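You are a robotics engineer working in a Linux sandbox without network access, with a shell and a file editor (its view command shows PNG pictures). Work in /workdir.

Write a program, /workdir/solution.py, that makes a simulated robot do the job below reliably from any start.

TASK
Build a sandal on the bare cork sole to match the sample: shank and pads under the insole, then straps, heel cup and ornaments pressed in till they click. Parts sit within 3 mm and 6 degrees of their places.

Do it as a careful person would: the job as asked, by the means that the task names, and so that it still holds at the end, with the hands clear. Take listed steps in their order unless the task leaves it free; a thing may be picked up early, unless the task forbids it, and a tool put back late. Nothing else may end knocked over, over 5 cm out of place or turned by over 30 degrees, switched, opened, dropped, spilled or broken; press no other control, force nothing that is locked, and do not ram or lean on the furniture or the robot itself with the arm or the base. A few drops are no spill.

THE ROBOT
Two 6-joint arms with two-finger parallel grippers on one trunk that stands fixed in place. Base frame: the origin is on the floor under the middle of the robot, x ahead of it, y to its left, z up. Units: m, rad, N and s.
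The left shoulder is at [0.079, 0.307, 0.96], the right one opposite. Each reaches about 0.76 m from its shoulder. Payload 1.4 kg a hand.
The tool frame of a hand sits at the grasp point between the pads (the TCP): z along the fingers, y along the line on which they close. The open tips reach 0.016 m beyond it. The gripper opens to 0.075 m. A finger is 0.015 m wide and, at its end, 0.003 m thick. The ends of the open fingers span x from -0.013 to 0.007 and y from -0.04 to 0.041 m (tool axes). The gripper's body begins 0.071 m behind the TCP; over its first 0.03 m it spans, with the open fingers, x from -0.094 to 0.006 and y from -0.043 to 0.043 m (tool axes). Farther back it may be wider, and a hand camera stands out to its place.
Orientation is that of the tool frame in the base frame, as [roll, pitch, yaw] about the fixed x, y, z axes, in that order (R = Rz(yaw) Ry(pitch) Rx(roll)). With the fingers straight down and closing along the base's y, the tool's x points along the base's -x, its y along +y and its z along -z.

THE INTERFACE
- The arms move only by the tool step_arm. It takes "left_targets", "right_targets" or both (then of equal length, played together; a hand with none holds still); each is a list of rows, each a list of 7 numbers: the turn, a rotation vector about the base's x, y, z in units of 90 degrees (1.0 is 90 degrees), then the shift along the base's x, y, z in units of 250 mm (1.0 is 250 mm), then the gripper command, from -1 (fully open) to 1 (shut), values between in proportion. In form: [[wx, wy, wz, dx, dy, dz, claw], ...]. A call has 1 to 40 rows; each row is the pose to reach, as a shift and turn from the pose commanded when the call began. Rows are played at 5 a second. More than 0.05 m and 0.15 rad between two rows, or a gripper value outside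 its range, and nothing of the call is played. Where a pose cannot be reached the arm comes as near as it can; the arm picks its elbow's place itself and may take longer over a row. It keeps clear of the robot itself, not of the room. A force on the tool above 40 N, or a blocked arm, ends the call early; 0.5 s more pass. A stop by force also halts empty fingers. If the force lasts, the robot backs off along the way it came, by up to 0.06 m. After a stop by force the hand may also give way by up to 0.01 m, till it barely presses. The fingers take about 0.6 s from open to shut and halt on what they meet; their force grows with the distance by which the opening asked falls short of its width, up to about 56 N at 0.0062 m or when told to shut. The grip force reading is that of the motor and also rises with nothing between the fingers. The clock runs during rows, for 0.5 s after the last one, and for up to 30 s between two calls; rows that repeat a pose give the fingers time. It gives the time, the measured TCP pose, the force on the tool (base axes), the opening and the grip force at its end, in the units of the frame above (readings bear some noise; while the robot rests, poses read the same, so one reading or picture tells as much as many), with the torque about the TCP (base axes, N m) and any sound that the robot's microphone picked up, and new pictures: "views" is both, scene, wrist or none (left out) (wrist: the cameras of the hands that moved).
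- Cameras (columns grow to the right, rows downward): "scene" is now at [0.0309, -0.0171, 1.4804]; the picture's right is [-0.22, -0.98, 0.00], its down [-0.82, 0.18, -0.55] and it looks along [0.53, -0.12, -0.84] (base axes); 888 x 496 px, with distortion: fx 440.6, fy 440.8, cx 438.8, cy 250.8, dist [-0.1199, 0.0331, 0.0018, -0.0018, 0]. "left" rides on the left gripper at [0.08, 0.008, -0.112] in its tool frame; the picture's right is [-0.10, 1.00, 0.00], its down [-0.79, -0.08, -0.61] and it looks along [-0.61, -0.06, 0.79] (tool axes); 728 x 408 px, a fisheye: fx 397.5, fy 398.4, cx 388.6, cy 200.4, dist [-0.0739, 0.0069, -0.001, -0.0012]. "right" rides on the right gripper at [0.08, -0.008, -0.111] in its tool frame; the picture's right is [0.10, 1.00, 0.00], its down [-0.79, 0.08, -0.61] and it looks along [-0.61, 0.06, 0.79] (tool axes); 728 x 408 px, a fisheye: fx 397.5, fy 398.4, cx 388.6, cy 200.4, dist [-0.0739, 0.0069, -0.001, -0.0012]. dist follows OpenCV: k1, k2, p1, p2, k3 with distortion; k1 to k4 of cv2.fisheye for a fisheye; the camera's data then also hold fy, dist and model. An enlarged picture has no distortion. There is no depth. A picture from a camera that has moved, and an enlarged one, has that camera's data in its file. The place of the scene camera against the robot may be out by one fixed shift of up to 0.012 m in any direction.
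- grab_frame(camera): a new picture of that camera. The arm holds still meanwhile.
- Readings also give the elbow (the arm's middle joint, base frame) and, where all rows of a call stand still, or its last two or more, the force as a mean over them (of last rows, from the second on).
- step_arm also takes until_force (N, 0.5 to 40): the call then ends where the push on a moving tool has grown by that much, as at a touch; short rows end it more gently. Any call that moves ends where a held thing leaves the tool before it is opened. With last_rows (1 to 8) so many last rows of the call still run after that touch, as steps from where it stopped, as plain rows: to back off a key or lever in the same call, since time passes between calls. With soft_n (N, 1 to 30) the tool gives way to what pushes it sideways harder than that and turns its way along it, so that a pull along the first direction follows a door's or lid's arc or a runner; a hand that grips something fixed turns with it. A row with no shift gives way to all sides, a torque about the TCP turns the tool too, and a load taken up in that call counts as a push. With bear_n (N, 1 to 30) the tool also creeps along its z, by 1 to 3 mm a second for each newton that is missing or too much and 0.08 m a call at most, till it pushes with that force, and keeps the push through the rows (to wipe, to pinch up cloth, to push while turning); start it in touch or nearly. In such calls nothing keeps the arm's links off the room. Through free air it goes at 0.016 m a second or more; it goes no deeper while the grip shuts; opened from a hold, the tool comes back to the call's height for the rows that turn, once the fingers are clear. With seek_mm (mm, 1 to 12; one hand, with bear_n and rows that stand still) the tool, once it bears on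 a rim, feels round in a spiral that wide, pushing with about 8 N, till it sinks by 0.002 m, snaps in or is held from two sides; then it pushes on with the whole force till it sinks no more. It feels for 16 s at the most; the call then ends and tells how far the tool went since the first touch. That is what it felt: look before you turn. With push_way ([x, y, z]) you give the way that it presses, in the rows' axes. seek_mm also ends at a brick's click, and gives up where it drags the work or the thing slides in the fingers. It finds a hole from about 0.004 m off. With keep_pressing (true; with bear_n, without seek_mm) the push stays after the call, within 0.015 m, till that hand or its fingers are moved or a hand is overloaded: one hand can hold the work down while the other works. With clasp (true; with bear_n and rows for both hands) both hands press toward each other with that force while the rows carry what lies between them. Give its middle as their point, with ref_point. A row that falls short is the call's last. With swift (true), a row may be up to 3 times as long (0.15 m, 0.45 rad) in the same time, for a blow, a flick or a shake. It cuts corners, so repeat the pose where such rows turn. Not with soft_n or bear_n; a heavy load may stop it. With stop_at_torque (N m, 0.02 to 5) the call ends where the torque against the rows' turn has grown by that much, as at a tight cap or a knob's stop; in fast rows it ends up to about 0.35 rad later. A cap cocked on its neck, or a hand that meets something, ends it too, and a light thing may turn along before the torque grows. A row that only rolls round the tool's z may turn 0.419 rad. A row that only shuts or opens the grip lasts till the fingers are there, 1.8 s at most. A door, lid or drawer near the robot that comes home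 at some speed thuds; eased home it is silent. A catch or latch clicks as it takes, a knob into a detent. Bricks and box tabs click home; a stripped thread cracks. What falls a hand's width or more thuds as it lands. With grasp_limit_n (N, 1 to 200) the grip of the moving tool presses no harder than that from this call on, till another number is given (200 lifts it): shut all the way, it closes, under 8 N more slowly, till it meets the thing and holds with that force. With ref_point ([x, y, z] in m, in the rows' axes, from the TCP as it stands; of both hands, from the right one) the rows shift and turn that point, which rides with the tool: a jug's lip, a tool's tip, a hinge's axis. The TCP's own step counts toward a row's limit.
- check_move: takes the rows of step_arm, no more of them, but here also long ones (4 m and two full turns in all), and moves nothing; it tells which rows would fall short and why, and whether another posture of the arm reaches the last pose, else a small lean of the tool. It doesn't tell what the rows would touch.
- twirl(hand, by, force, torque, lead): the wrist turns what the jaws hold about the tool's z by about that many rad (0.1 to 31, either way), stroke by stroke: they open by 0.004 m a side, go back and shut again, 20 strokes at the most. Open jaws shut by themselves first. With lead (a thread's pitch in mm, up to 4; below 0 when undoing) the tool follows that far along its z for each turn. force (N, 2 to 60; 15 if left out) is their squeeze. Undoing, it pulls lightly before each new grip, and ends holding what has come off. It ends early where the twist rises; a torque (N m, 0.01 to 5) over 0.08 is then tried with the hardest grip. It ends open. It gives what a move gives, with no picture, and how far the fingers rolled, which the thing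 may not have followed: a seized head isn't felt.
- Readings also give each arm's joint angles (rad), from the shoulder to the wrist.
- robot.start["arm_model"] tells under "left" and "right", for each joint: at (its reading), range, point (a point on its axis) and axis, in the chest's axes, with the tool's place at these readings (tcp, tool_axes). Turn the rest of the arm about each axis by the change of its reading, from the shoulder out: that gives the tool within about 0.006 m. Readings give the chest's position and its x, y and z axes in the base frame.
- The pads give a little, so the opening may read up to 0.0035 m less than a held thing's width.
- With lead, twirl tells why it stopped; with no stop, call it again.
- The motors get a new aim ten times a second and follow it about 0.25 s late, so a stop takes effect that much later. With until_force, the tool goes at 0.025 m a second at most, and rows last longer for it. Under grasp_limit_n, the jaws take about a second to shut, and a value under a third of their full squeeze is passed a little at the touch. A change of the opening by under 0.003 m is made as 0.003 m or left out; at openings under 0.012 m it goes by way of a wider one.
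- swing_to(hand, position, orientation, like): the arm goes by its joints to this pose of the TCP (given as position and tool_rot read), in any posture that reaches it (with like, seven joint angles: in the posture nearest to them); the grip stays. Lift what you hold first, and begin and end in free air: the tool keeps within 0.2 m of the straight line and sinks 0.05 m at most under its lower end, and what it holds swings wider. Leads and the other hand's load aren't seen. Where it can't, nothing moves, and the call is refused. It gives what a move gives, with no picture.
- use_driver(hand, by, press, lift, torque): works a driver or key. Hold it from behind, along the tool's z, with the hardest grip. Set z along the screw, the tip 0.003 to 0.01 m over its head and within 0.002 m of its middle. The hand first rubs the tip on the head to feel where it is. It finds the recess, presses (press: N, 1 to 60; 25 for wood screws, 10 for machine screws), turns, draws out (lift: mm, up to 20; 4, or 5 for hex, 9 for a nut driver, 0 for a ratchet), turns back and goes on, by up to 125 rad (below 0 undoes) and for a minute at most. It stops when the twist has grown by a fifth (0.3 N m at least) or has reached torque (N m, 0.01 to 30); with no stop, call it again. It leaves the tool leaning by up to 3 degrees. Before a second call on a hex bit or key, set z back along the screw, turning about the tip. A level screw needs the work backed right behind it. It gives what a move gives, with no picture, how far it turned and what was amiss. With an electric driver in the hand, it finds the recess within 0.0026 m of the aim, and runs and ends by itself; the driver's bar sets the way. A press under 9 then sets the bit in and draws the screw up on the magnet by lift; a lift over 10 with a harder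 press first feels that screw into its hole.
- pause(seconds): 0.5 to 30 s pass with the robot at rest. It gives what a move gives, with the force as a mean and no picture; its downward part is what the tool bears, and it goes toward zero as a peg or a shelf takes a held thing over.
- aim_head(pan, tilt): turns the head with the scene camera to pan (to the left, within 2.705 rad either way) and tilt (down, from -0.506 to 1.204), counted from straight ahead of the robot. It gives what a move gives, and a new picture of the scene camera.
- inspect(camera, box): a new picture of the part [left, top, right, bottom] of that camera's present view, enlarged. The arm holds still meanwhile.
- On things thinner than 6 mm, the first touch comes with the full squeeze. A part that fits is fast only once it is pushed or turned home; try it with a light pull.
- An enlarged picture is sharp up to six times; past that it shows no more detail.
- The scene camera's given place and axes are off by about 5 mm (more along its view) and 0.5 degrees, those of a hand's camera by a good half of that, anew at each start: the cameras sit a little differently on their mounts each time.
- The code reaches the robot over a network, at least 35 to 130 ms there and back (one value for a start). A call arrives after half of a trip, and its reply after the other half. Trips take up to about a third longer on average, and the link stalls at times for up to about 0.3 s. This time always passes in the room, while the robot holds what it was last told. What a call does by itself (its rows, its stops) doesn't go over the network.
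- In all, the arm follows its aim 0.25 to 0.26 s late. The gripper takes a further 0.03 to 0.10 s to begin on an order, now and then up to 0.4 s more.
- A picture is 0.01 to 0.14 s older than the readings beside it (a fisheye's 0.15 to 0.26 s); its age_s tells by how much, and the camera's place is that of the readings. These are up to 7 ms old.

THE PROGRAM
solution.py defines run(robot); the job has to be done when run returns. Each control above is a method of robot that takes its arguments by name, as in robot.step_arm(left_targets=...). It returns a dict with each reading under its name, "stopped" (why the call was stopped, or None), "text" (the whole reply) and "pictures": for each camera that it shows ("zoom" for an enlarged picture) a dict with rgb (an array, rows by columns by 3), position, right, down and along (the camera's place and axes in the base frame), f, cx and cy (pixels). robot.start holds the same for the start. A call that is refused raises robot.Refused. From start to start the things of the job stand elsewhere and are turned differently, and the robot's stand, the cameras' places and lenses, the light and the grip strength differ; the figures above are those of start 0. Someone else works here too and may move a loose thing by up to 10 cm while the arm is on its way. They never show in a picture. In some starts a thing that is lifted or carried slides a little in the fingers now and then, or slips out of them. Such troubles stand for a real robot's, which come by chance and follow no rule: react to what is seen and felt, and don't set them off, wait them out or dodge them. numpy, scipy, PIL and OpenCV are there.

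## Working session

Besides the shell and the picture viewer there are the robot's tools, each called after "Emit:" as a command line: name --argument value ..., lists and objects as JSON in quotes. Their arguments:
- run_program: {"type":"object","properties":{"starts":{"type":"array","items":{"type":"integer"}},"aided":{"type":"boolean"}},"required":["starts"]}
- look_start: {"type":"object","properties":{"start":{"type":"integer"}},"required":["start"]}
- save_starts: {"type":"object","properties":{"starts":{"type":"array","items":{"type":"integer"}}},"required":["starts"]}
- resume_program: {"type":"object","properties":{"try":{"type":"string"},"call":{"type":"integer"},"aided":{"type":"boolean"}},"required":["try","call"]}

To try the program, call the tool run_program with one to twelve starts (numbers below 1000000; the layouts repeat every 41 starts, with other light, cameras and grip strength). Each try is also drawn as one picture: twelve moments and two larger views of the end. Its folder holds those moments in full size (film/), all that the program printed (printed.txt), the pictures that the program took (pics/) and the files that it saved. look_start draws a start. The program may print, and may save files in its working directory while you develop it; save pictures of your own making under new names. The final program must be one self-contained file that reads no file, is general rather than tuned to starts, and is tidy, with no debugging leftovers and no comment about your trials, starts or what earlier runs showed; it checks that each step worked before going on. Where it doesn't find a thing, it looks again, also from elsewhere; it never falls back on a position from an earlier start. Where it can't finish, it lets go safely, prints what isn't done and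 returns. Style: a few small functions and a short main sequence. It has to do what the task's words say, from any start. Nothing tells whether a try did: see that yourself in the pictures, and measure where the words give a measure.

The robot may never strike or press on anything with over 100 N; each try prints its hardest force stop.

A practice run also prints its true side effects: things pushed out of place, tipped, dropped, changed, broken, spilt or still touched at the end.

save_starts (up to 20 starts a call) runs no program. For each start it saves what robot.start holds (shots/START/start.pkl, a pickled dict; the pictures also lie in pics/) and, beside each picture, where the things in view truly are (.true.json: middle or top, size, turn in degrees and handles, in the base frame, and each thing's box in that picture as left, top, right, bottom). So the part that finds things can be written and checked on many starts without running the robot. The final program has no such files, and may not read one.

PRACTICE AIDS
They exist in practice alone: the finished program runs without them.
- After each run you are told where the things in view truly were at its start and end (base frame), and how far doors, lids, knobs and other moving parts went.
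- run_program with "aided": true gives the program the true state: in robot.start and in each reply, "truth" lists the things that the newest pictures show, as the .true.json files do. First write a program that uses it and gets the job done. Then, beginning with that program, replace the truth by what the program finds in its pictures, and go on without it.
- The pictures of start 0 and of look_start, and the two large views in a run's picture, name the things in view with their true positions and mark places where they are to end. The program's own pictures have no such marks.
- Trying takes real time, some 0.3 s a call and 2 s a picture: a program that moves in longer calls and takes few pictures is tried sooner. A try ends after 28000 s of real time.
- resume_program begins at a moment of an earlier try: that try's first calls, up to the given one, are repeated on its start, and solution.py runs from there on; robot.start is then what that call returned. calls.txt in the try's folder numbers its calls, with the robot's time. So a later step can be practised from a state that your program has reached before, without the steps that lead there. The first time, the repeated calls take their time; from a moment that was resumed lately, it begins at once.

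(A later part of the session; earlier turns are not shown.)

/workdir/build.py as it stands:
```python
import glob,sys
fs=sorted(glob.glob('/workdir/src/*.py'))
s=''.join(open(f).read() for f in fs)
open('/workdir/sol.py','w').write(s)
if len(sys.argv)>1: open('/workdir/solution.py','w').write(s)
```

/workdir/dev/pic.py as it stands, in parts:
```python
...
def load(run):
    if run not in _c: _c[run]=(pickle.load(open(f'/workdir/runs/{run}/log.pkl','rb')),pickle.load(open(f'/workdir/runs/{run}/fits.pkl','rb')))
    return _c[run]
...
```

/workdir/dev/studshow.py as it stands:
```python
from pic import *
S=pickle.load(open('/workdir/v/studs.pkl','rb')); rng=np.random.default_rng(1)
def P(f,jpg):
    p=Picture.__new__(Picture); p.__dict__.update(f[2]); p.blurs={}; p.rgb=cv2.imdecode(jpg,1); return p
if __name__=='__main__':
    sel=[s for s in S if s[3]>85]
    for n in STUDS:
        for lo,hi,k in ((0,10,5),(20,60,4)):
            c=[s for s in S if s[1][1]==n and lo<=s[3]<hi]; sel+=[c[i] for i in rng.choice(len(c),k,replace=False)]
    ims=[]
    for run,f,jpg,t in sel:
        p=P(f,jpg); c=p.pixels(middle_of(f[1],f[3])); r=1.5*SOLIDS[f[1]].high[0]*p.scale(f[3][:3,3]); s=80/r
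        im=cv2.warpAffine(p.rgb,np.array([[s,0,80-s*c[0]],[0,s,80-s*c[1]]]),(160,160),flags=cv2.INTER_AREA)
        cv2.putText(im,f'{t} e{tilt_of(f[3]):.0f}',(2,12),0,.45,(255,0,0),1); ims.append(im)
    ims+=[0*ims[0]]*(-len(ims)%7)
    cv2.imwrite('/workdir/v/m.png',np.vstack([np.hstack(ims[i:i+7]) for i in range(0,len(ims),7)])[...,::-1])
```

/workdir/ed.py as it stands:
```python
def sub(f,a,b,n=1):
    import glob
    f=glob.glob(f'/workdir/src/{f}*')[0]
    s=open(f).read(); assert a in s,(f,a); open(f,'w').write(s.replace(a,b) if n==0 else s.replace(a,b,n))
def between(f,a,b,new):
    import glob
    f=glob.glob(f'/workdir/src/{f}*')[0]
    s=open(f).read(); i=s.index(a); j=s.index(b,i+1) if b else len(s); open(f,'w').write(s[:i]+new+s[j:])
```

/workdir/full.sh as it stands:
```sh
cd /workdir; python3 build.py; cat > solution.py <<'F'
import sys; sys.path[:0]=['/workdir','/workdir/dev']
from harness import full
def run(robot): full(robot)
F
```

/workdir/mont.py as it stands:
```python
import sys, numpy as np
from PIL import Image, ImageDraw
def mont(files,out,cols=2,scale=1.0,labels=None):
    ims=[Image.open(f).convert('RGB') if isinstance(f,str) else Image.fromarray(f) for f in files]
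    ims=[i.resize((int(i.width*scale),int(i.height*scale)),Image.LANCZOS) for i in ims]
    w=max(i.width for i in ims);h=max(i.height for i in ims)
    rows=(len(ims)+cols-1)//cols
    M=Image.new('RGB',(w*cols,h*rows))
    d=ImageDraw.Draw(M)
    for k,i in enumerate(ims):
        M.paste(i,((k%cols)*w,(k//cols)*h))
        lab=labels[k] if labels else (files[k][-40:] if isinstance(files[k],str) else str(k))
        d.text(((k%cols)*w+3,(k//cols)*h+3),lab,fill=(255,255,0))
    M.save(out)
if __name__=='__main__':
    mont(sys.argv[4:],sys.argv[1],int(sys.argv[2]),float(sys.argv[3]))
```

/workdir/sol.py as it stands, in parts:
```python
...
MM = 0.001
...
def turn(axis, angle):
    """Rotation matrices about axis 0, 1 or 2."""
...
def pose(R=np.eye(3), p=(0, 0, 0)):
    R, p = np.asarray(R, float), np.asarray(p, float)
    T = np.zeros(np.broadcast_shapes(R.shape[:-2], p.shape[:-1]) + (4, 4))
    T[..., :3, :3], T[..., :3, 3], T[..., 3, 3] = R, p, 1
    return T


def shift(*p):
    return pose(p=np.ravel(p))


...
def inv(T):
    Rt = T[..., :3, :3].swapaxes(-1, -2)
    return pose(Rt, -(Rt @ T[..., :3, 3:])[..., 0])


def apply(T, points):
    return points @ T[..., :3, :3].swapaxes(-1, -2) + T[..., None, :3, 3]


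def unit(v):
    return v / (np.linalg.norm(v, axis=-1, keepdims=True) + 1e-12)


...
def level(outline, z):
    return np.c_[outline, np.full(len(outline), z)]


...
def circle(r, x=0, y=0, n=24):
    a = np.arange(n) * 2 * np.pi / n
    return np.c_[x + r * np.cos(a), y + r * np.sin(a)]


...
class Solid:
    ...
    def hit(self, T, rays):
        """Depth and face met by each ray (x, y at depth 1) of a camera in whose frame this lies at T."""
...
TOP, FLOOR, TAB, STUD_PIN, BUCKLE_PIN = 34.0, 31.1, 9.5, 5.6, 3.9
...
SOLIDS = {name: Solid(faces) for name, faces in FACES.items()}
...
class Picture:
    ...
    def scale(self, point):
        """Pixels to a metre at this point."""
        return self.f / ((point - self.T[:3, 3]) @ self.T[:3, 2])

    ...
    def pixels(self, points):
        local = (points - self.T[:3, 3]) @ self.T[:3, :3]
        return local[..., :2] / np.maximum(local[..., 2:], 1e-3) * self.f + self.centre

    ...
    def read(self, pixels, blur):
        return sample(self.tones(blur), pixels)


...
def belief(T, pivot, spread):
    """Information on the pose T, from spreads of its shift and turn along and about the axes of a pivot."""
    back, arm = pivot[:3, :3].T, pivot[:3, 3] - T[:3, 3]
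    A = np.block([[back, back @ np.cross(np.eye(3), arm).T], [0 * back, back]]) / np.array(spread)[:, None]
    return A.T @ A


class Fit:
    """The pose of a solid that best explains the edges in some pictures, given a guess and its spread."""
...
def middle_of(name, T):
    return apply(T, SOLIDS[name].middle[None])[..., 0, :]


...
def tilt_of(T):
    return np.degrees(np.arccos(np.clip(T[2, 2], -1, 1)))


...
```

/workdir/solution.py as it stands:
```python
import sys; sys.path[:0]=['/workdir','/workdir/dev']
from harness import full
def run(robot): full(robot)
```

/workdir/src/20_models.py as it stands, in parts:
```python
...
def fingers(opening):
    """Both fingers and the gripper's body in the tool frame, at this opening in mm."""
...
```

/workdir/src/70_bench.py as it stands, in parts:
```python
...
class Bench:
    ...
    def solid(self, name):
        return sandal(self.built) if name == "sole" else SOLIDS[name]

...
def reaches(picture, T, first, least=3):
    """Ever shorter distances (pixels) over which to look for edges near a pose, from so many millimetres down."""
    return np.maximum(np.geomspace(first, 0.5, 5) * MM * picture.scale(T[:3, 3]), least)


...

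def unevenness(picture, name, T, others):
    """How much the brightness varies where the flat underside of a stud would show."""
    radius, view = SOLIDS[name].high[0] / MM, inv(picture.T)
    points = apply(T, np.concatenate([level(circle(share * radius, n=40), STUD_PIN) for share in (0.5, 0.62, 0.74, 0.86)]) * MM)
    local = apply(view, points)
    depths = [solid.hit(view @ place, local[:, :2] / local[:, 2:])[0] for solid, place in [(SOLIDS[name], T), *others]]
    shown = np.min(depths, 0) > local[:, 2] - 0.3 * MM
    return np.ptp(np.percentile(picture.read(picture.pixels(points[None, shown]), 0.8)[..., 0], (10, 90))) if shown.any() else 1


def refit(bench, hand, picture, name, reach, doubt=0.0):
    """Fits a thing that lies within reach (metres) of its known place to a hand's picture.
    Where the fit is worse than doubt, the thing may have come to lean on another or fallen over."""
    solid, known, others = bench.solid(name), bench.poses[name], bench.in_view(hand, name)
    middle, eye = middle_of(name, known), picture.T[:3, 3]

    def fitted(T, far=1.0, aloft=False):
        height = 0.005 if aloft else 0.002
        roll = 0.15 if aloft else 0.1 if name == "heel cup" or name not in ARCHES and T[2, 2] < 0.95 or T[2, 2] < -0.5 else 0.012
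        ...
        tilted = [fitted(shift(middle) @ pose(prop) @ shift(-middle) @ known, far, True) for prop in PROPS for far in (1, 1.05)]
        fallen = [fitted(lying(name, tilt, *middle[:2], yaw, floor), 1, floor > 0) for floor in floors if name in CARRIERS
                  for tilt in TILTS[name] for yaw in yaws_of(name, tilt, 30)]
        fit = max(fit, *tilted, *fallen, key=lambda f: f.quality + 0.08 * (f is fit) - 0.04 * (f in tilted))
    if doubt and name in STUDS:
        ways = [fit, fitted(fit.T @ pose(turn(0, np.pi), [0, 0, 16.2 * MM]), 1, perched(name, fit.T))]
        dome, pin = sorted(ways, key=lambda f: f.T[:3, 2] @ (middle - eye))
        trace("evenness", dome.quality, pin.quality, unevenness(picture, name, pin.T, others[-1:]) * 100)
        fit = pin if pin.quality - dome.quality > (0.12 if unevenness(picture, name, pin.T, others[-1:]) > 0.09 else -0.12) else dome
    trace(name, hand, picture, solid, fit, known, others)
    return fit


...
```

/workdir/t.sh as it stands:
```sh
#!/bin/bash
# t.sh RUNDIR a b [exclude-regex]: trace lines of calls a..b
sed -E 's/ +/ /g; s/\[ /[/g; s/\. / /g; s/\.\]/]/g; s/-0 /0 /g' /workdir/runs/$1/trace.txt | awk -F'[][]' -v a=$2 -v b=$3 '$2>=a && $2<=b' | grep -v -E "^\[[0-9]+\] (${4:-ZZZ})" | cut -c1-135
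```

View /workdir/v/m.png

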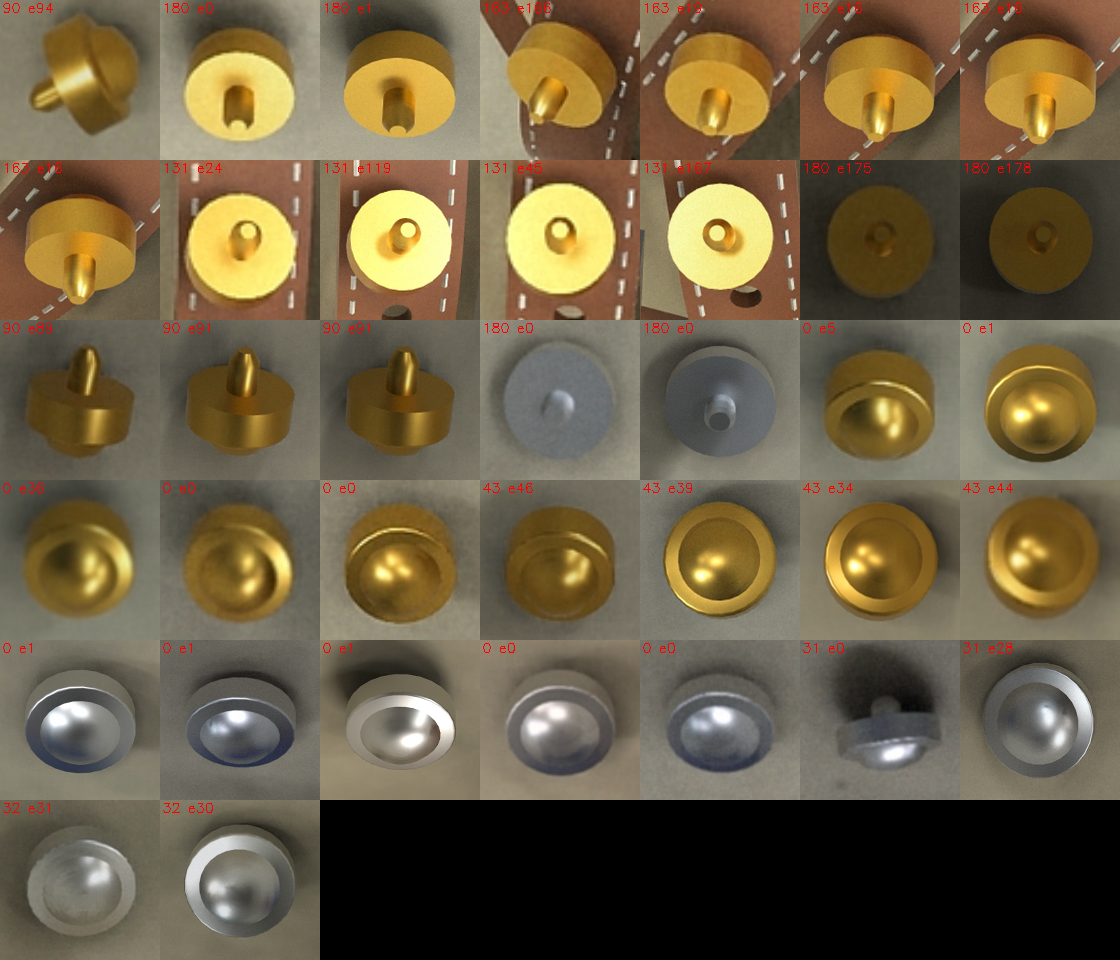

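```bash
cd /workdir/dev && cat > studfeat.py <<'E'
from studshow import *
def ringness(p,name,T):
    R=SOLIDS[name].high[0]/MM
    rings=np.array([level(circle(s*R,n=48),10.66) for s in np.linspace(.55,.9,15)])*MM
    t=p.read(p.pixels(apply(T,rings)),0.8)[...,0]
    return np.percentile(np.abs(t[2:]-t[:-2]).max(0),35)
rows=[]
for run,f,jpg,t in S:
    name=f[1]; p=P(f,jpg); solid=SOLIDS[name]; others=[(fingers(round(f[6],1)),f[5])]; eye=p.T[:3,3]
    def fitted(T):
        own=middle_of(name,T); prior=belief(T,shift(own),[.01,.01,.003,.1,.1,.1])
        return Fit([(p,others)],solid,T,prior,reaches(p,T,3.5,5))
    a=fitted(f[3]); b=fitted(a.T@pose(turn(0,np.pi),[0,0,16.2*MM])); mid=middle_of(name,a.T)
    dome,pin=sorted([a,b],key=lambda x:x.T[:3,2]@(mid-eye))
    face=-dome.T[:3,2]@unit(mid-eye)
    rows.append((name,t,run,f[0],dome.quality,pin.quality,unevenness(p,name,pin.T,others),ringness(p,name,dome.T),face,p.scale(mid)*MM))
pickle.dump(rows,open('/workdir/v/feat.pkl','wb'))
for r in rows:
    if r[1]>85 or r[6]<.17 or r[7]<.022: print(r[0][:5],r[1],r[2],r[3],*[f'{x:.3f}' for x in r[4:]])
E
python3 studfeat.py
```

```text
small 0 044_start2 49 0.969 0.974 0.202 0.016 0.826 3.003
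small 0 051_start5 554 0.967 0.968 0.167 0.037 0.916 3.125
small 0 051_start5 556 0.961 0.952 0.158 0.044 0.852 11.646
small 0 052_start1 424 0.974 0.966 0.150 0.026 0.902 2.996
small 0 052_start1 426 0.955 0.947 0.155 0.040 0.837 11.599
small 0 052_start4 584 0.968 0.976 0.152 0.025 0.780 3.493
small 90 052_start4 692 0.985 0.563 0.073 0.008 0.198 3.065
small 0 052_start6 408 0.988 0.887 0.218 0.019 0.484 3.059
small 0 052_start6 410 0.845 0.432 0.184 0.015 0.283 12.042
small 0 052_start6 412 0.871 0.408 0.230 0.018 0.264 11.714
small 0 052_start6 414 0.904 0.492 0.205 0.022 0.304 11.609
small 0 052_start6 416 0.868 0.463 0.163 0.018 0.288 11.555
small 0 052_start8 462 0.973 0.974 0.142 0.023 0.937 3.006
small 0 052_start8 464 0.969 0.932 0.135 0.053 0.835 11.714
small 0 055_start0 552 0.967 0.968 0.153 0.024 0.773 3.122
small 180 055_start0 571 0.949 0.995 0.050 0.004 0.762 3.070
small 180 055_start0 573 0.914 0.992 0.033 0.009 0.695 11.306
small 163 055_start0 616 0.905 0.915 0.033 0.010 0.614 3.858
small 163 055_start0 624 0.876 0.904 0.032 0.008 0.686 3.938
small 163 055_start0 626 0.798 0.889 0.051 0.011 0.626 11.100
small 163 055_start0 628 0.819 0.894 0.061 0.011 0.569 11.576
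small 163 055_start0 630 0.809 0.929 0.062 0.011 0.583 11.480
small 131 055_start0 699 0.733 0.902 0.186 0.006 0.668 3.118
small 131 055_start0 701 0.415 0.384 0.037 0.004 0.957 12.085
small 131 055_start0 705 0.729 0.833 0.040 0.010 0.985 3.269
small 131 055_start0 707 0.562 0.549 0.033 0.005 0.893 10.930
small 0 055_start2 437 0.972 0.974 0.213 0.021 0.828 2.991
small 0 055_start4 566 0.968 0.966 0.159 0.025 0.775 3.465
small 0 055_start9 790 0.980 0.976 0.236 0.017 0.665 3.252
small 0 055_start9 797 0.965 0.888 0.169 0.051 0.619 12.104
small 0 055_start9 834 0.978 0.966 0.163 0.029 0.869 3.007
small 0 057_start0 485 0.966 0.966 0.153 0.026 0.776 3.123
small 0 057_start0 487 0.907 0.899 0.167 0.050 0.705 11.596
large 0 057_start0 678 0.953 0.678 0.115 0.012 0.413 4.074
large 0 057_start10 544 0.966 0.766 0.207 0.021 0.904 3.474
large 0 057_start11 520 0.963 0.756 0.169 0.011 0.671 2.926
large 0 057_start11 522 0.934 0.732 0.154 0.018 0.589 11.345
large 0 057_start11 560 0.968 0.772 0.198 0.014 0.671 2.952
large 0 057_start11 564 0.938 0.732 0.120 0.014 0.514 11.382
small 0 057_start4 420 0.969 0.967 0.164 0.029 0.788 3.463
large 0 057_start4 574 0.970 0.783 0.247 0.019 0.505 2.902
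large 0 057_start4 583 0.958 0.711 0.234 0.017 0.556 3.041
large 0 057_start4 585 0.893 0.693 0.229 0.022 0.443 11.526
large 0 057_start4 622 0.961 0.748 0.179 0.021 0.454 2.932
large 32 057_start4 644 0.715 0.536 0.139 0.028 0.844 4.014
large 32 057_start4 646 0.524 0.396 0.124 0.024 0.746 12.012
small 0 057_start5 468 0.966 0.968 0.149 0.029 0.836 3.574
small 0 057_start7 513 0.959 0.974 0.155 0.031 0.830 2.982
small 0 057_start7 515 0.961 0.956 0.165 0.060 0.772 12.045
large 0 057_start7 665 0.975 0.724 0.256 0.021 0.585 3.169
small 40 057_start9 447 0.471 0.944 0.149 0.021 0.167 12.221
small 43 057_start9 459 0.977 0.978 0.226 0.017 0.645 3.059
small 43 057_start9 514 0.971 0.982 0.210 0.017 0.653 3.136
large 0 057_start9 641 0.858 0.688 0.164 0.010 0.456 11.280
large 0 057_start9 643 0.856 0.559 0.164 0.008 0.399 11.314
large 0 057_start9 645 0.897 0.596 0.167 0.011 0.420 11.273
large 0 057_start9 687 0.919 0.652 0.197 0.020 0.417 3.073
large 0 057_start9 689 0.629 0.564 0.169 0.042 0.440 11.707
small 0 058_start12 461 0.978 0.974 0.160 0.019 0.660 3.155
small 0 058_start12 463 0.950 0.856 0.121 0.025 0.589 11.977
small 0 058_start14 418 0.974 0.928 0.164 0.081 0.842 11.474
large 0 058_start14 480 0.935 0.745 0.206 0.018 0.953 3.088
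small 0 058_start44 429 0.991 0.971 0.165 0.034 0.998 3.200
small 0 058_start45 487 0.977 0.974 0.153 0.030 0.800 3.559
small 0 060_start2 432 0.968 0.971 0.213 0.019 0.787 3.024
small 0 060_start24 462 0.963 0.957 0.154 0.015 0.778 3.010
small 0 060_start24 466 0.955 0.981 0.301 0.017 0.998 3.509
large 0 060_start24 544 0.959 0.773 0.321 0.021 0.884 3.395
small 0 060_start25 509 0.985 0.969 0.150 0.020 0.945 3.584
small 0 060_start25 511 0.967 0.934 0.158 0.056 0.918 12.420
small 0 060_start26 240 0.979 0.934 0.135 0.020 0.549 3.139
small 0 060_start26 289 0.000 0.000 1.000 0.004 0.949 2.262
small 0 060_start26 386 0.961 0.972 0.158 0.018 0.860 3.551
large 0 060_start26 386 0.980 0.754 0.162 0.033 0.913 4.222
large 0 060_start26 477 0.953 0.737 0.147 0.024 0.907 3.018
small 0 060_start28 501 0.914 0.444 0.288 0.009 0.058 11.054
small 0 060_start8 484 0.965 0.973 0.150 0.028 0.813 2.968
small 0 063_start41 688 0.970 0.971 0.168 0.027 0.774 3.109
large 0 063_start41 758 0.969 0.751 0.232 0.016 0.671 2.942
large 0 063_start45 606 0.975 0.793 0.169 0.037 0.999 3.078
large 0 063_start61 509 0.782 0.576 0.166 0.024 0.585 3.024
large 0 074_start68 199 0.968 0.711 0.225 0.013 0.601 3.137
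large 0 074_start68 201 0.827 0.663 0.182 0.017 0.515 11.316
small 0 075_start85 450 0.978 0.976 0.255 0.017 0.642 3.191
small 0 075_start87 492 0.965 0.970 0.149 0.027 0.826 3.160
small 0 075_start92 436 0.975 0.964 0.134 0.026 0.893 3.577
small 0 075_start92 438 0.968 0.942 0.129 0.037 0.845 11.460
small 43 075_start92 468 0.930 0.877 0.134 0.047 0.628 11.481
small 180 075_start92 491 0.934 0.996 0.019 0.007 0.999 3.219
small 180 075_start92 493 0.933 0.970 0.030 0.016 0.999 11.598
small 90 075_start92 511 0.634 0.973 0.058 0.006 0.334 3.650
small 90 075_start92 513 0.719 0.980 0.086 0.013 0.463 11.472
small 90 075_start92 515 0.663 0.977 0.093 0.014 0.420 11.444
small 43 075_start92 532 0.975 0.972 0.160 0.025 0.755 3.689
large 0 075_start93 606 0.960 0.722 0.175 0.011 0.662 2.914
large 0 075_start93 608 0.930 0.713 0.173 0.017 0.584 11.377
large 0 075_start93 610 0.922 0.712 0.107 0.016 0.529 11.388
large 0 075_start93 612 0.898 0.718 0.085 0.015 0.493 11.577
large 180 075_start93 639 0.919 0.766 0.016 0.006 0.943 3.033
large 180 075_start93 641 0.932 0.771 0.128 0.014 0.893 11.460
small 0 075_start94 529 0.946 0.854 0.142 0.024 0.589 11.616
large 0 075_start96 492 0.969 0.787 0.242 0.017 0.996 3.089
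```

```bash
cd /workdir/dev && cat > studfeat2.py <<'E'
from studshow import *
rows=[]
for run,f,jpg,t in S:
    name=f[1]; p=P(f,jpg); solid=SOLIDS[name]; others=[(fingers(round(f[6],1)),f[5])]; eye=p.T[:3,3]
    def fitted(T):
        own=middle_of(name,T); prior=belief(T,shift(own),[.01,.01,.003,.1,.1,.1])
        return Fit([(p,others)],solid,T,prior,reaches(p,T,3.5,5))
    a=fitted(f[3]); b=fitted(a.T@pose(turn(0,np.pi),[0,0,16.2*MM])); mid=middle_of(name,a.T)
    dome,pin=sorted([a,b],key=lambda x:x.T[:3,2]@(mid-eye)); T=pin.T
    if max(dome.quality,pin.quality)<.5: continue
    radius, view = solid.high[0] / MM, inv(p.T)
    flat_ = np.concatenate([level(circle(share * radius, n=40), STUD_PIN) for share in (0.4,0.5, 0.6, 0.7, 0.8,.88)]) * MM
    points = apply(T, flat_); local = apply(view, points)
    depths = [s.hit(view @ place, local[:, :2] / local[:, 2:])[0] for s, place in [(solid, T), *others]]
    shown = np.min(depths, 0) > local[:, 2] - 0.3 * MM
    v=p.read(p.pixels(points[None]), .25*MM*p.scale(mid)//.5*.5+.5)[0,:,0]
    rows.append((name,t,run,f[0],dome.quality,pin.quality,-dome.T[:3,2]@unit(mid-eye),v,shown,flat_))
pickle.dump(rows,open('/workdir/v/feat.pkl','wb'))
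E
python3 studfeat2.py; cat > studfeat3.py <<'E'
import pickle,numpy as np
R=pickle.load(open('/workdir/v/feat.pkl','rb'))
def feats(r):
    v,s,x=r[7],r[8],r[9]; A=np.c_[x[s,:2]*100,np.ones(s.sum())]; w=np.ones(s.sum())
    for _ in range(6):
        c=np.linalg.lstsq(A*w[:,None],v[s]*w,rcond=None)[0]; e=v[s]-A@c; w=1/np.sqrt(np.abs(e)+.003)
    return np.ptp(np.percentile(v[s],(25,75))),np.median(abs(e)),np.percentile(abs(e),70),np.median(abs(v[s]-np.median(v[s]))),np.percentile(v[s],97)-np.median(v[s])
for name in ('small stud','large stud'):
    up=np.array([feats(r) for r in R if r[0]==name and r[1]>110]); dn=np.array([feats(r) for r in R if r[0]==name and r[1]<60 and r[6]>.35])
    print(name,len(up),len(dn))
    for k in range(5): print(' f',k,'pin max',np.sort(up[:,k])[-3:].round(3),'dome min',np.sort(dn[:,k])[:6].round(3))
print([ (r[0][0],r[1],round(r[4],2),round(r[5],2),round(r[6],2),round(feats(r)[1],3)) for r in R if r[6]<=.35 or 60<r[1]<110])
E
python3 studfeat3.py | sed 's/np.float[0-9]*//g'
```

```text
small stud 12 143
 f 0 pin max [0.025 0.028 0.075] dome min [0.047 0.048 0.056 0.057 0.057 0.059]
 f 1 pin max [0.007 0.008 0.018] dome min [0.021 0.023 0.023 0.023 0.023 0.024]
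 f 2 pin max [0.014 0.015 0.034] dome min [0.036 0.039 0.041 0.042 0.042 0.043]
 f 3 pin max [0.013 0.013 0.026] dome min [0.024 0.024 0.024 0.028 0.028 0.029]
 f 4 pin max [0.022 0.026 0.035] dome min [0.089 0.091 0.094 0.101 0.115 0.136]
large stud 2 140
 f 0 pin max [0.009 0.107] dome min [0.017 0.019 0.02  0.022 0.024 0.025]
 f 1 pin max [0.003 0.013] dome min [0.008 0.009 0.01  0.01  0.01  0.012]
 f 2 pin max [0.005 0.023] dome min [0.03  0.036 0.036 0.037 0.037 0.038]
 f 3 pin max [0.005 0.045] dome min [0.01  0.01  0.01  0.01  0.01  0.011]
 f 4 pin max [0.009 0.093] dome min [0.052 0.052 0.056 0.062 0.094 0.105]
[('s', 90, (0.99), (0.56), (0.2), (0.011)), ('s', 0, (0.85), (0.43), (0.28), (0.02)), ('s', 0, (0.87), (0.41), (0.26), (0.017)), ('s', 0, (0.9), (0.49), (0.3), (0.029)), ('s', 0, (0.87), (0.46), (0.29), (0.017)), ('l', 0, (0.86), (0.52), (0.35), (0.049)), ('l', 0, (0.91), (0.5), (0.34), (0.045)), ('s', 40, (0.47), (0.94), (0.17), (0.036)), ('s', 0, (0.99), (0.77), (0.34), (0.062)), ('s', 0, (0.91), (0.44), (0.06), (0.055)), ('s', 90, (0.63), (0.97), (0.33), (0.007)), ('s', 90, (0.72), (0.98), (0.46), (0.008)), ('s', 90, (0.66), (0.98), (0.42), (0.009))]
```

```bash
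cd /workdir && python3 - <<'E'
from ed import *
between('70','def unevenness(','def refit(','''def unevenness(picture, name, T, others):
    """How far the brightness strays from an even slope where the flat underside of a stud would show."""
    radius, view = SOLIDS[name].high[0] / MM, inv(picture.T)
    face = np.concatenate([level(circle(share * radius, n=40), STUD_PIN) for share in np.linspace(0.4, 0.88, 6)]) * MM
    local = apply(view @ T, face)
    depths = [solid.hit(view @ place, local[:, :2] / local[:, 2:])[0] for solid, place in [(SOLIDS[name], T), *others]]
    face = face[np.min(depths, 0) > local[:, 2] - 0.3 * MM]
    if len(face) < 20:
        return np.inf
    seen = picture.read(picture.pixels(apply(T, face))[None], 0.3 + 0.25 * MM * picture.scale(T[:3, 3]))[0, :, 0]
    strays = least_squares(lambda slope: 100 * face @ slope - seen, np.zeros(3), loss="soft_l1", f_scale=0.003).fun
    return np.percentile(np.abs(strays), 70)


''')
sub('70','''        fit = pin if pin.quality - dome.quality > (0.12 if unevenness(picture, name, pin.T, others[-1:]) > 0.09 else -0.12) else dome
''','''        even = unevenness(picture, name, pin.T, others[-1:]) < 0.027
        fit = pin if pin.quality - dome.quality > (-0.27 if even else 0.15) else dome
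''')
E
python3 build.py; cd dev; cat > studfeat4.py <<'E'
from studshow import *
bad=0
for run,f,jpg,t in S:
    name=f[1]; p=P(f,jpg); solid=SOLIDS[name]; others=[(fingers(round(f[6],1)),f[5])]; eye=p.T[:3,3]
    def fitted(T):
        own=middle_of(name,T); prior=belief(T,shift(own),[.01,.01,.003,.1,.1,.1])
        return Fit([(p,others)],solid,T,prior,reaches(p,T,3.5,5))
    a=fitted(f[3]); b=fitted(a.T@pose(turn(0,np.pi),[0,0,16.2*MM])); mid=middle_of(name,a.T)
    dome,pin=sorted([a,b],key=lambda x:x.T[:3,2]@(mid-eye)); u=unevenness(p,name,pin.T,others)
    fit=pin if pin.quality-dome.quality>(-.27 if u<.027 else .15) else dome
    if abs(tilt_of(fit.T)-t)>50 or .022<u<.033: print(name,run,f[0],t,round(tilt_of(fit.T)),f'{dome.quality:.2f} {pin.quality:.2f} {u:.3f}')
E
python3 studfeat4.py
```

```text
large stud 075_start93 641 180 180 0.93 0.77 0.023
small stud 075_start94 560 56 3 0.81 0.86 0.071
```

```bash
cd /workdir && ./t.sh 075_start94 499 530 "sole|carrier|evenness|felt|buckle|stand|small stud|large|sign|sample|landed" | head -24; python3 mont.py v/m.png 3 0.5 runs/075_start94/f0385_heel_cup.jpg runs/075_start94/f0405_heel_cup.jpg runs/075_start94/f0435_heel_cup.jpg runs/075_start94/f0441_hold*.jpg runs/075_start94/f0453_hold*.jpg runs/075_start94/f0467_part*.jpg | tail -1; sed -n 130,250p src/60_plan.py
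```

```text
[499] heel cup r q 0.88 n 319 [-9.3 -3.7 4 -3.3 7.3 -1.7]
[501] heel cup r q 0.90 n 309 [-1.1 2.1 -0.2 0.1 0.5 0.4]
[502] at grasp [1.5 0.7 0.3 2.5 -5.6 -0.5]
[503] gripped heel cup 59.7 61.53987463572207 26.0
[505] hold heel cup r q 0.83 n 713 [0 -0.3 1.8 0.1 -0.9 -0.7]
[507] hold heel cup r q 0.86 n 712 [0 0.1 0.1 -0.1 -0.1 0.1]
[507] aim [2.1 -0.6 -13.9 0.2 0.1 -0.1] miss 7.5 tilt 0.7 TRUE [-1.4 -0.3 14.4] yaw -1.0 tilt 0
[509] hold heel cup r q 0.87 n 711 [0 0 0.1 0 -0.1 0 ]
[509] aim [-2.5 1.8 -5.3 1.5 0.2 -0.1] miss 2.6 tilt 1.2 TRUE [2.6 -3.3 4.4] yaw -1.0 tilt 1
[511] hold heel cup r q 0.85 n 712 [0 0.1 0 0 0 0.1]
[511] aim [-1.8 -0.8 -1.3 -1.3 0.8 -0.1] miss 1.5 tilt 1.2 TRUE [0.6 -1.3 1.4] yaw -1.0 tilt 2
[513] hold heel cup r q 0.87 n 711 [0 0 0 0 0.1 0 ]
[513] aim [-1.8 -1.5 -5.8 -0.3 0.5 0 ] miss 0.9 tilt 0.2 TRUE [1.6 0.7 5.4] yaw -1.0 tilt 1
[516] down [0.2 0.2 -8.2 -0.1 0.1 0.1] TRUE [-0.4 -0.3 -7.6] yaw -1.0 tilt 1
[518] pressed 12 [0.2 -0.3 -1.1 -0.3 0.2 0.1] [0.0, -0.2, 10.4] 0 TRUE [-0.4 -0.3 0.9] yaw -1.0 tilt 0
[519] pressed 19 [0.7 -0.7 -4.1 -0.6 -0.4 0 ] [0.1, -0.5, 17.0] 0 TRUE [-0.4 -0.3 0.9] yaw -1.0 tilt 0
[520] pressed 24 [1.6 -1.8 -6 -0.8 -0.4 -0.1] [-0.9, -1.4, 19.0] 0 TRUE [-0.4 -1.3 0.9] yaw 0.0 tilt 1
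[521] pressed 28 [0.3 -3 -9.3 -0.9 -0.2 -0.2] [2.3, 0.2, 24.0] 1 TRUE [-0.4 -0.3 -0.1] yaw 0.0 tilt 0
[525] BUILT heel cup TRUE [-0.4 -0.3 -0.1] yaw 0.0 tilt 0
[525] CHECKPOINT heel cup t 1027.3 wall 1130
    for i, lean in itertools.product((2, 5, 8, 11, 14, 17, 20, 23, 26), range(-75, 76, 15)):
        yield dict(centre=wall[i] - 8 * UP, axis=(*normals_of(wall)[i], 0), lean=lean, spare=4, wall=True, cost=2,
                   final=7 < i < 21)


def round_grasps(name):
    """With the lowest corner of the pads at the middle; and from all sides, for a stud that has fallen over."""
    for lean in range(0, 56, 5):
        c, s = np.cos(np.radians(lean)), np.sin(np.radians(lean))
        aside = 7.7 * c - 4.2 * s - np.interp(lean, (0, 15, 30, 55), (7.7, 3.7, 1.8, -1))
        yield dict(centre=(0, aside, 0), axis=(1, 0, 0), lean=lean, floor=5.3 if name in STUDS else 3.3)
    for lean, corner in itertools.product(range(0, 181, 15) if name in STUDS else (), (-5.3, 5.3)):
        centre = turn(0, np.radians(lean)) @ (0, corner, 1.5) + 8 * UP
        yield dict(centre=centre, axis=(1, 0, 0), lean=lean, cost=0.5, final=False)


def flat_grasps(name):
    """Square to the part's sides; or askew, where there is no other way to reach it."""
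    centre, floor, axes = {"shank": ((0, 0, 0), 1.5, (0,)), "forefoot pad": ((0, 0, 0), 3.3, (90, 0, 35, -35)),
                           "insole": ((-2, -18, 0), -4.5, (1.7,)), "buckle": ((0, 0, 0), 2.4, (90, 0, 65, -65))}[name]
    for (rank, yaw), lean in itertools.product(enumerate(axes), (-57, *LEANS, 57)):
        yield dict(centre=centre, axis=turn(2, np.radians(yaw))[:, 0], lean=lean, cost=1.5 * rank, final=rank < 2,
                   floor=0.3 if name == "buckle" and rank else floor)
    if name == "shank":
        for y, slope, lean in itertools.product((-27, 27), (-30, -20, -10, 10, 20, 30), (-25, 0, 25)):
            yield dict(centre=(0, y, 1), axis=turn(1, np.radians(slope))[:, 0], lean=lean, cost=abs(slope) / 10, final=False)
    elif name == "buckle":
        for lean, corner in itertools.product((*range(-180, 180, 15), -130, 130), (-4, 0, 4)):
            yield dict(centre=turn(0, np.radians(lean)) @ (0, corner, 1.5) + UP, axis=(1, 0, 0), lean=lean, cost=2, final=False)
    elif name == "insole":
        for lean in (-40, -30, *range(-20, 21, 5), 30, 40):
            yield dict(centre=centre, axis=(1, 0.03, 0), lean=lean, floor=0.6, cost=2 + abs(lean) / 5)
        for slope, lean in itertools.product((-12, -6, 6, 12), (-20, 0, 20)):
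            yield dict(centre=(-2, -18, -abs(slope) / 2), axis=(1, 0.03, np.radians(slope)), lean=lean, cost=3, final=False)


@functools.cache
def grasps_of(name):
    ways = strap_grasps if name in ARCHES else cup_grasps if name in UPPERS else round_grasps if name in ROUND else flat_grasps
    grasps = [Grasp(name, flip, **way) for way in ways(name) for flip in (1, -1)]
    return [grasp for grasp in grasps if grasp.width < OPEN - 4]


def grazing(tools, least):
    """By how much the camera's view of the fingers is less steep than this."""
    return np.maximum(least - tools[..., 2, :3] @ unit(SIGHT_LINE[0]), 0)


def seating_cost(name, grasp):
    """Cost of seeing the part and its seat from a low angle; infinite for a grasp that cannot seat it."""
    return grazing(grasp.T, 0.6) * (30 if name == "insole" else 10) if grasp.final else np.inf


def posture_costs(arm, room, tools, opening):
    """Cost of bringing the tool to each of these poses; infinite where that cannot be done."""
    costs, can = np.full(len(tools), np.inf), np.flatnonzero(tools[:, 2, 2] < -0.5)
    joints, play = arm.inverse(tools[can])
    can, joints, play = (v[play > 0.06] for v in (can, joints, play))
    hover, hover_play = arm.inverse(backed(tools[can], STANDOFF + 0.005))
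    play = np.min([play, hover_play, arm.inverse(raised(tools[can], 0.02))[1]], 0)
    can, joints, hover, play = (v[play > 0.04] for v in (can, joints, hover, play))
    if len(can):
        balls = hand_balls(opening)
        free, height = room.clearance(arm, joints, balls)
        free = np.minimum(free, room.clearance(arm, hover, balls[balls[:, 2] < -0.05])[0])
        cramped = 0.006 / np.maximum(free, 2e-4) - 5000 * np.minimum(free, 0) + 0.001 / np.maximum(height, 1e-4)
        strained = 4 * (1 + tools[can, 2, 2]) + 0.08 / play + np.interp(joints[:, 2], (0.5, 0.8, 1.1, 1.4), (9, 3, 0.8, 0))
        blinkered = 3 * np.clip(1 - room.distance(apply(tools[can], SIGHT_LINE)).min(1) / 0.035, 0, 1)
        costs[can] = np.where((free > -0.004) & (height > 0.0005), cramped + strained + blinkered, np.inf)
    return costs


def laid_down(name, poses, grip, opening):
    """Resting poses of a held part, leant and lifted just enough for the hand to clear the table, and what that costs."""
    _, first, kind = np.unique(poses[:, 2].round(4) + 0.0, axis=0, return_index=True, return_inverse=True)
    leans, balls = np.radians([0, -3, 3, -6, 6, -9, 9]), hand_balls(opening)
    turns = grip @ pose(turn(1, leans)) @ inv(grip)
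    ways = poses[first, None] @ turns
    bottom = apply(ways, SOLIDS[name].points)[..., 2].min(-1)
    drop = np.maximum(bottom + 0.0015 - (apply(ways @ grip, balls[:, :3])[..., 2] - balls[:, 3]).min(-1), 0)
    costs = np.where(drop < 0.015, 25 * np.abs(leans) + 0.7 * drop / MM, np.inf)
    best = (kind.ravel(), costs.argmin(1)[kind.ravel()])
    return pose(p=np.outer((TABLE_Z - bottom + drop)[best], UP)) @ poses @ turns[best[1]], costs[best]


def grasp_costs(arms, room, name, poses):
    """Costs by arm, grasp and pose of the part."""
    return np.array([[g.cost + posture_costs(arm, room, poses @ g.T, g.opening) for g in grasps_of(name)] for arm in arms])


def stop_costs(arms, room, name, poses):
    """Costs of putting the part down, and of taking it up, by arm, grasp and resting pose."""
    costs = np.full((2, len(arms), len(grasps_of(name)), len(poses)), np.inf, np.float32)
    for (a, arm), (g, grasp) in itertools.product(enumerate(arms), enumerate(grasps_of(name))):
        laid, awkward = laid_down(name, poses, grasp.T, grasp.opening)
        can = np.isfinite(awkward)
        costs[:, a, g, can] = grasp.cost + awkward[can] + posture_costs(arm, room, laid[can] @ grasp.T, grasp.opening)
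        costs[1, a, g] += np.where(awkward > 0.65, np.inf, 12 * grazing(laid @ grasp.T, 0.4))
    return costs


def free_places(name, room, tilts):
    """Resting poses on free spots of the table, for a part to be put down and taken anew."""
    (x0, y0), (x1, y1) = room.table
    spots = np.array([(x, y, TABLE_Z) for x in np.arange(max(x0 + 0.06, 0.26), min(x1 - 0.07, 0.58), 0.01)
                      for y in np.arange(max(y0 + 0.12, -0.5), min(y1 - 0.12, 0.5), 0.01)])
    free = room.distance(spots) - min(SOLIDS[name].radius, 0.042)
    merit, chosen = np.where(free > 0.008, np.minimum(free, 0.04), 0), []
    while merit.max() > 0 and len(chosen) < 36:
        chosen.append(spots[merit.argmax()])
        merit[np.linalg.norm(spots - chosen[-1], axis=1) < 0.055] = 0
    poses = [lying(name, tilt, x, y, yaw) for x, y, _ in chosen for tilt in tilts for yaw in yaws_of(name, tilt, 20)]
    poses = np.reshape(poses, (-1, 4, 4))
    points = apply(poses, few(SOLIDS[name].skin[0]))
    return poses[(room.distance(points).min(1) > 0.008) & ((points[..., :2] > room.table[0]) & (points[..., :2] < room.table[1])).all((1, 2))]


class Plan:
    """What the rest of a part's way to its seat costs, by arm and grasp, directly or by way of stops on the table."""

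    def __init__(self, arms, name, T, seat_pose, room):
```

View /workdir/v/m.png

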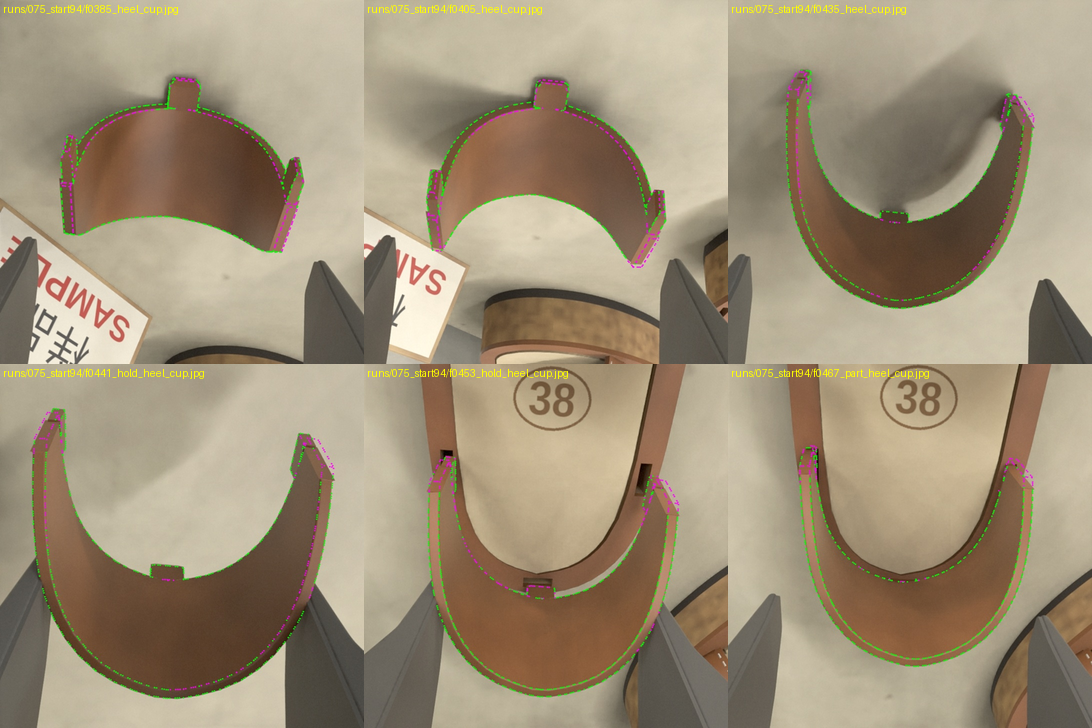

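```bash
cd /workdir && ./t.sh 075_start94 439 457 "sole|hold" ; for d in runs/058* runs/059* runs/060* runs/063* runs/075*; do awk '/gripped/{c=($3=="heel" && $4=="cup")} c&&/\] aim/{a=$NF} c&&/\] down/{printf "%s/%s ", a,$NF} c&&/pressed/{p=$3} /BUILT heel cup/{printf "F%s; ",p}' $d/trace.txt; done; echo; grep -h -c "cup does not" runs/0[567]*/trace.txt | sort | uniq -c
```

```text
[439] gripped heel cup 59.7 62.15145061522714 25.7
[443] aim [0.7 0.1 -18.5 0.6 0.4 0.1] miss 8.0 tilt 0.9 TRUE [-0.5 -0.6 18.4] yaw -1.0 tilt 0
[445] aim [-2.2 -2.3 -5.4 0.5 -0.2 -0.4] miss 1.9 tilt 1.4 TRUE [1.5 1.4 5.4] yaw 0.0 tilt 1
[447] aim [0.6 -1.5 -1.6 0.6 0 -1 ] miss 2.5 tilt 1.1 TRUE [-0.5 -1.6 0.4] yaw -1.0 tilt 2
[449] aim [-1.8 0.1 -4.4 1.5 0.4 0.3] miss 0.8 tilt 1.5 TRUE [1.5 -2.6 2.4] yaw -1.0 tilt 3
[451] aim [-0.3 -0.7 -5 0.9 0 0 ] miss 1.8 tilt 1.1 TRUE [0.5 -2.6 2.4] yaw -1.0 tilt 4
[453] aim [-1 -0.8 -4.7 1.1 0.1 0.1] miss 1.1 tilt 1.4 TRUE [1.5 -2.6 1.4] yaw -1.0 tilt 4
[454] landed [-1.1 0 -1.5 -1.2 0.7 -0.1]
[456] down [-0.2 1.4 -5.3 0.5 0.9 0.5] TRUE [0.6 -1.3 -6.6] yaw 0.0 tilt 5
0/1 1/1 F24; 0/1 F24; 1/0 F24; 1/0 F19; 1/1 F24; 1/0 F24; 0/1 F24; 1/0 F24; 1/0 F28; 2/2 2/2 F24; 1/1 F28; 1/0 F24; 1/0 F24; 1/1 F24; 0/0 F24; 0/0 F28; 1/1 F19; 1/1 F28; 1/1 F24; 1/0 F19; 1/1 F28; 1/0 F24; 0/1 F19; 1/1 1/1 1/2 F24; 1/0 F19; 1/1 F24; 1/0 F24; 1/0 F24; 1/3 F24; 4/5 1/1 F28; 1/0 F28; 1/0 F24; 
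     85 0
      1 1
```

```bash
cd /workdir && ./full.sh
```

```text
(no output)
```

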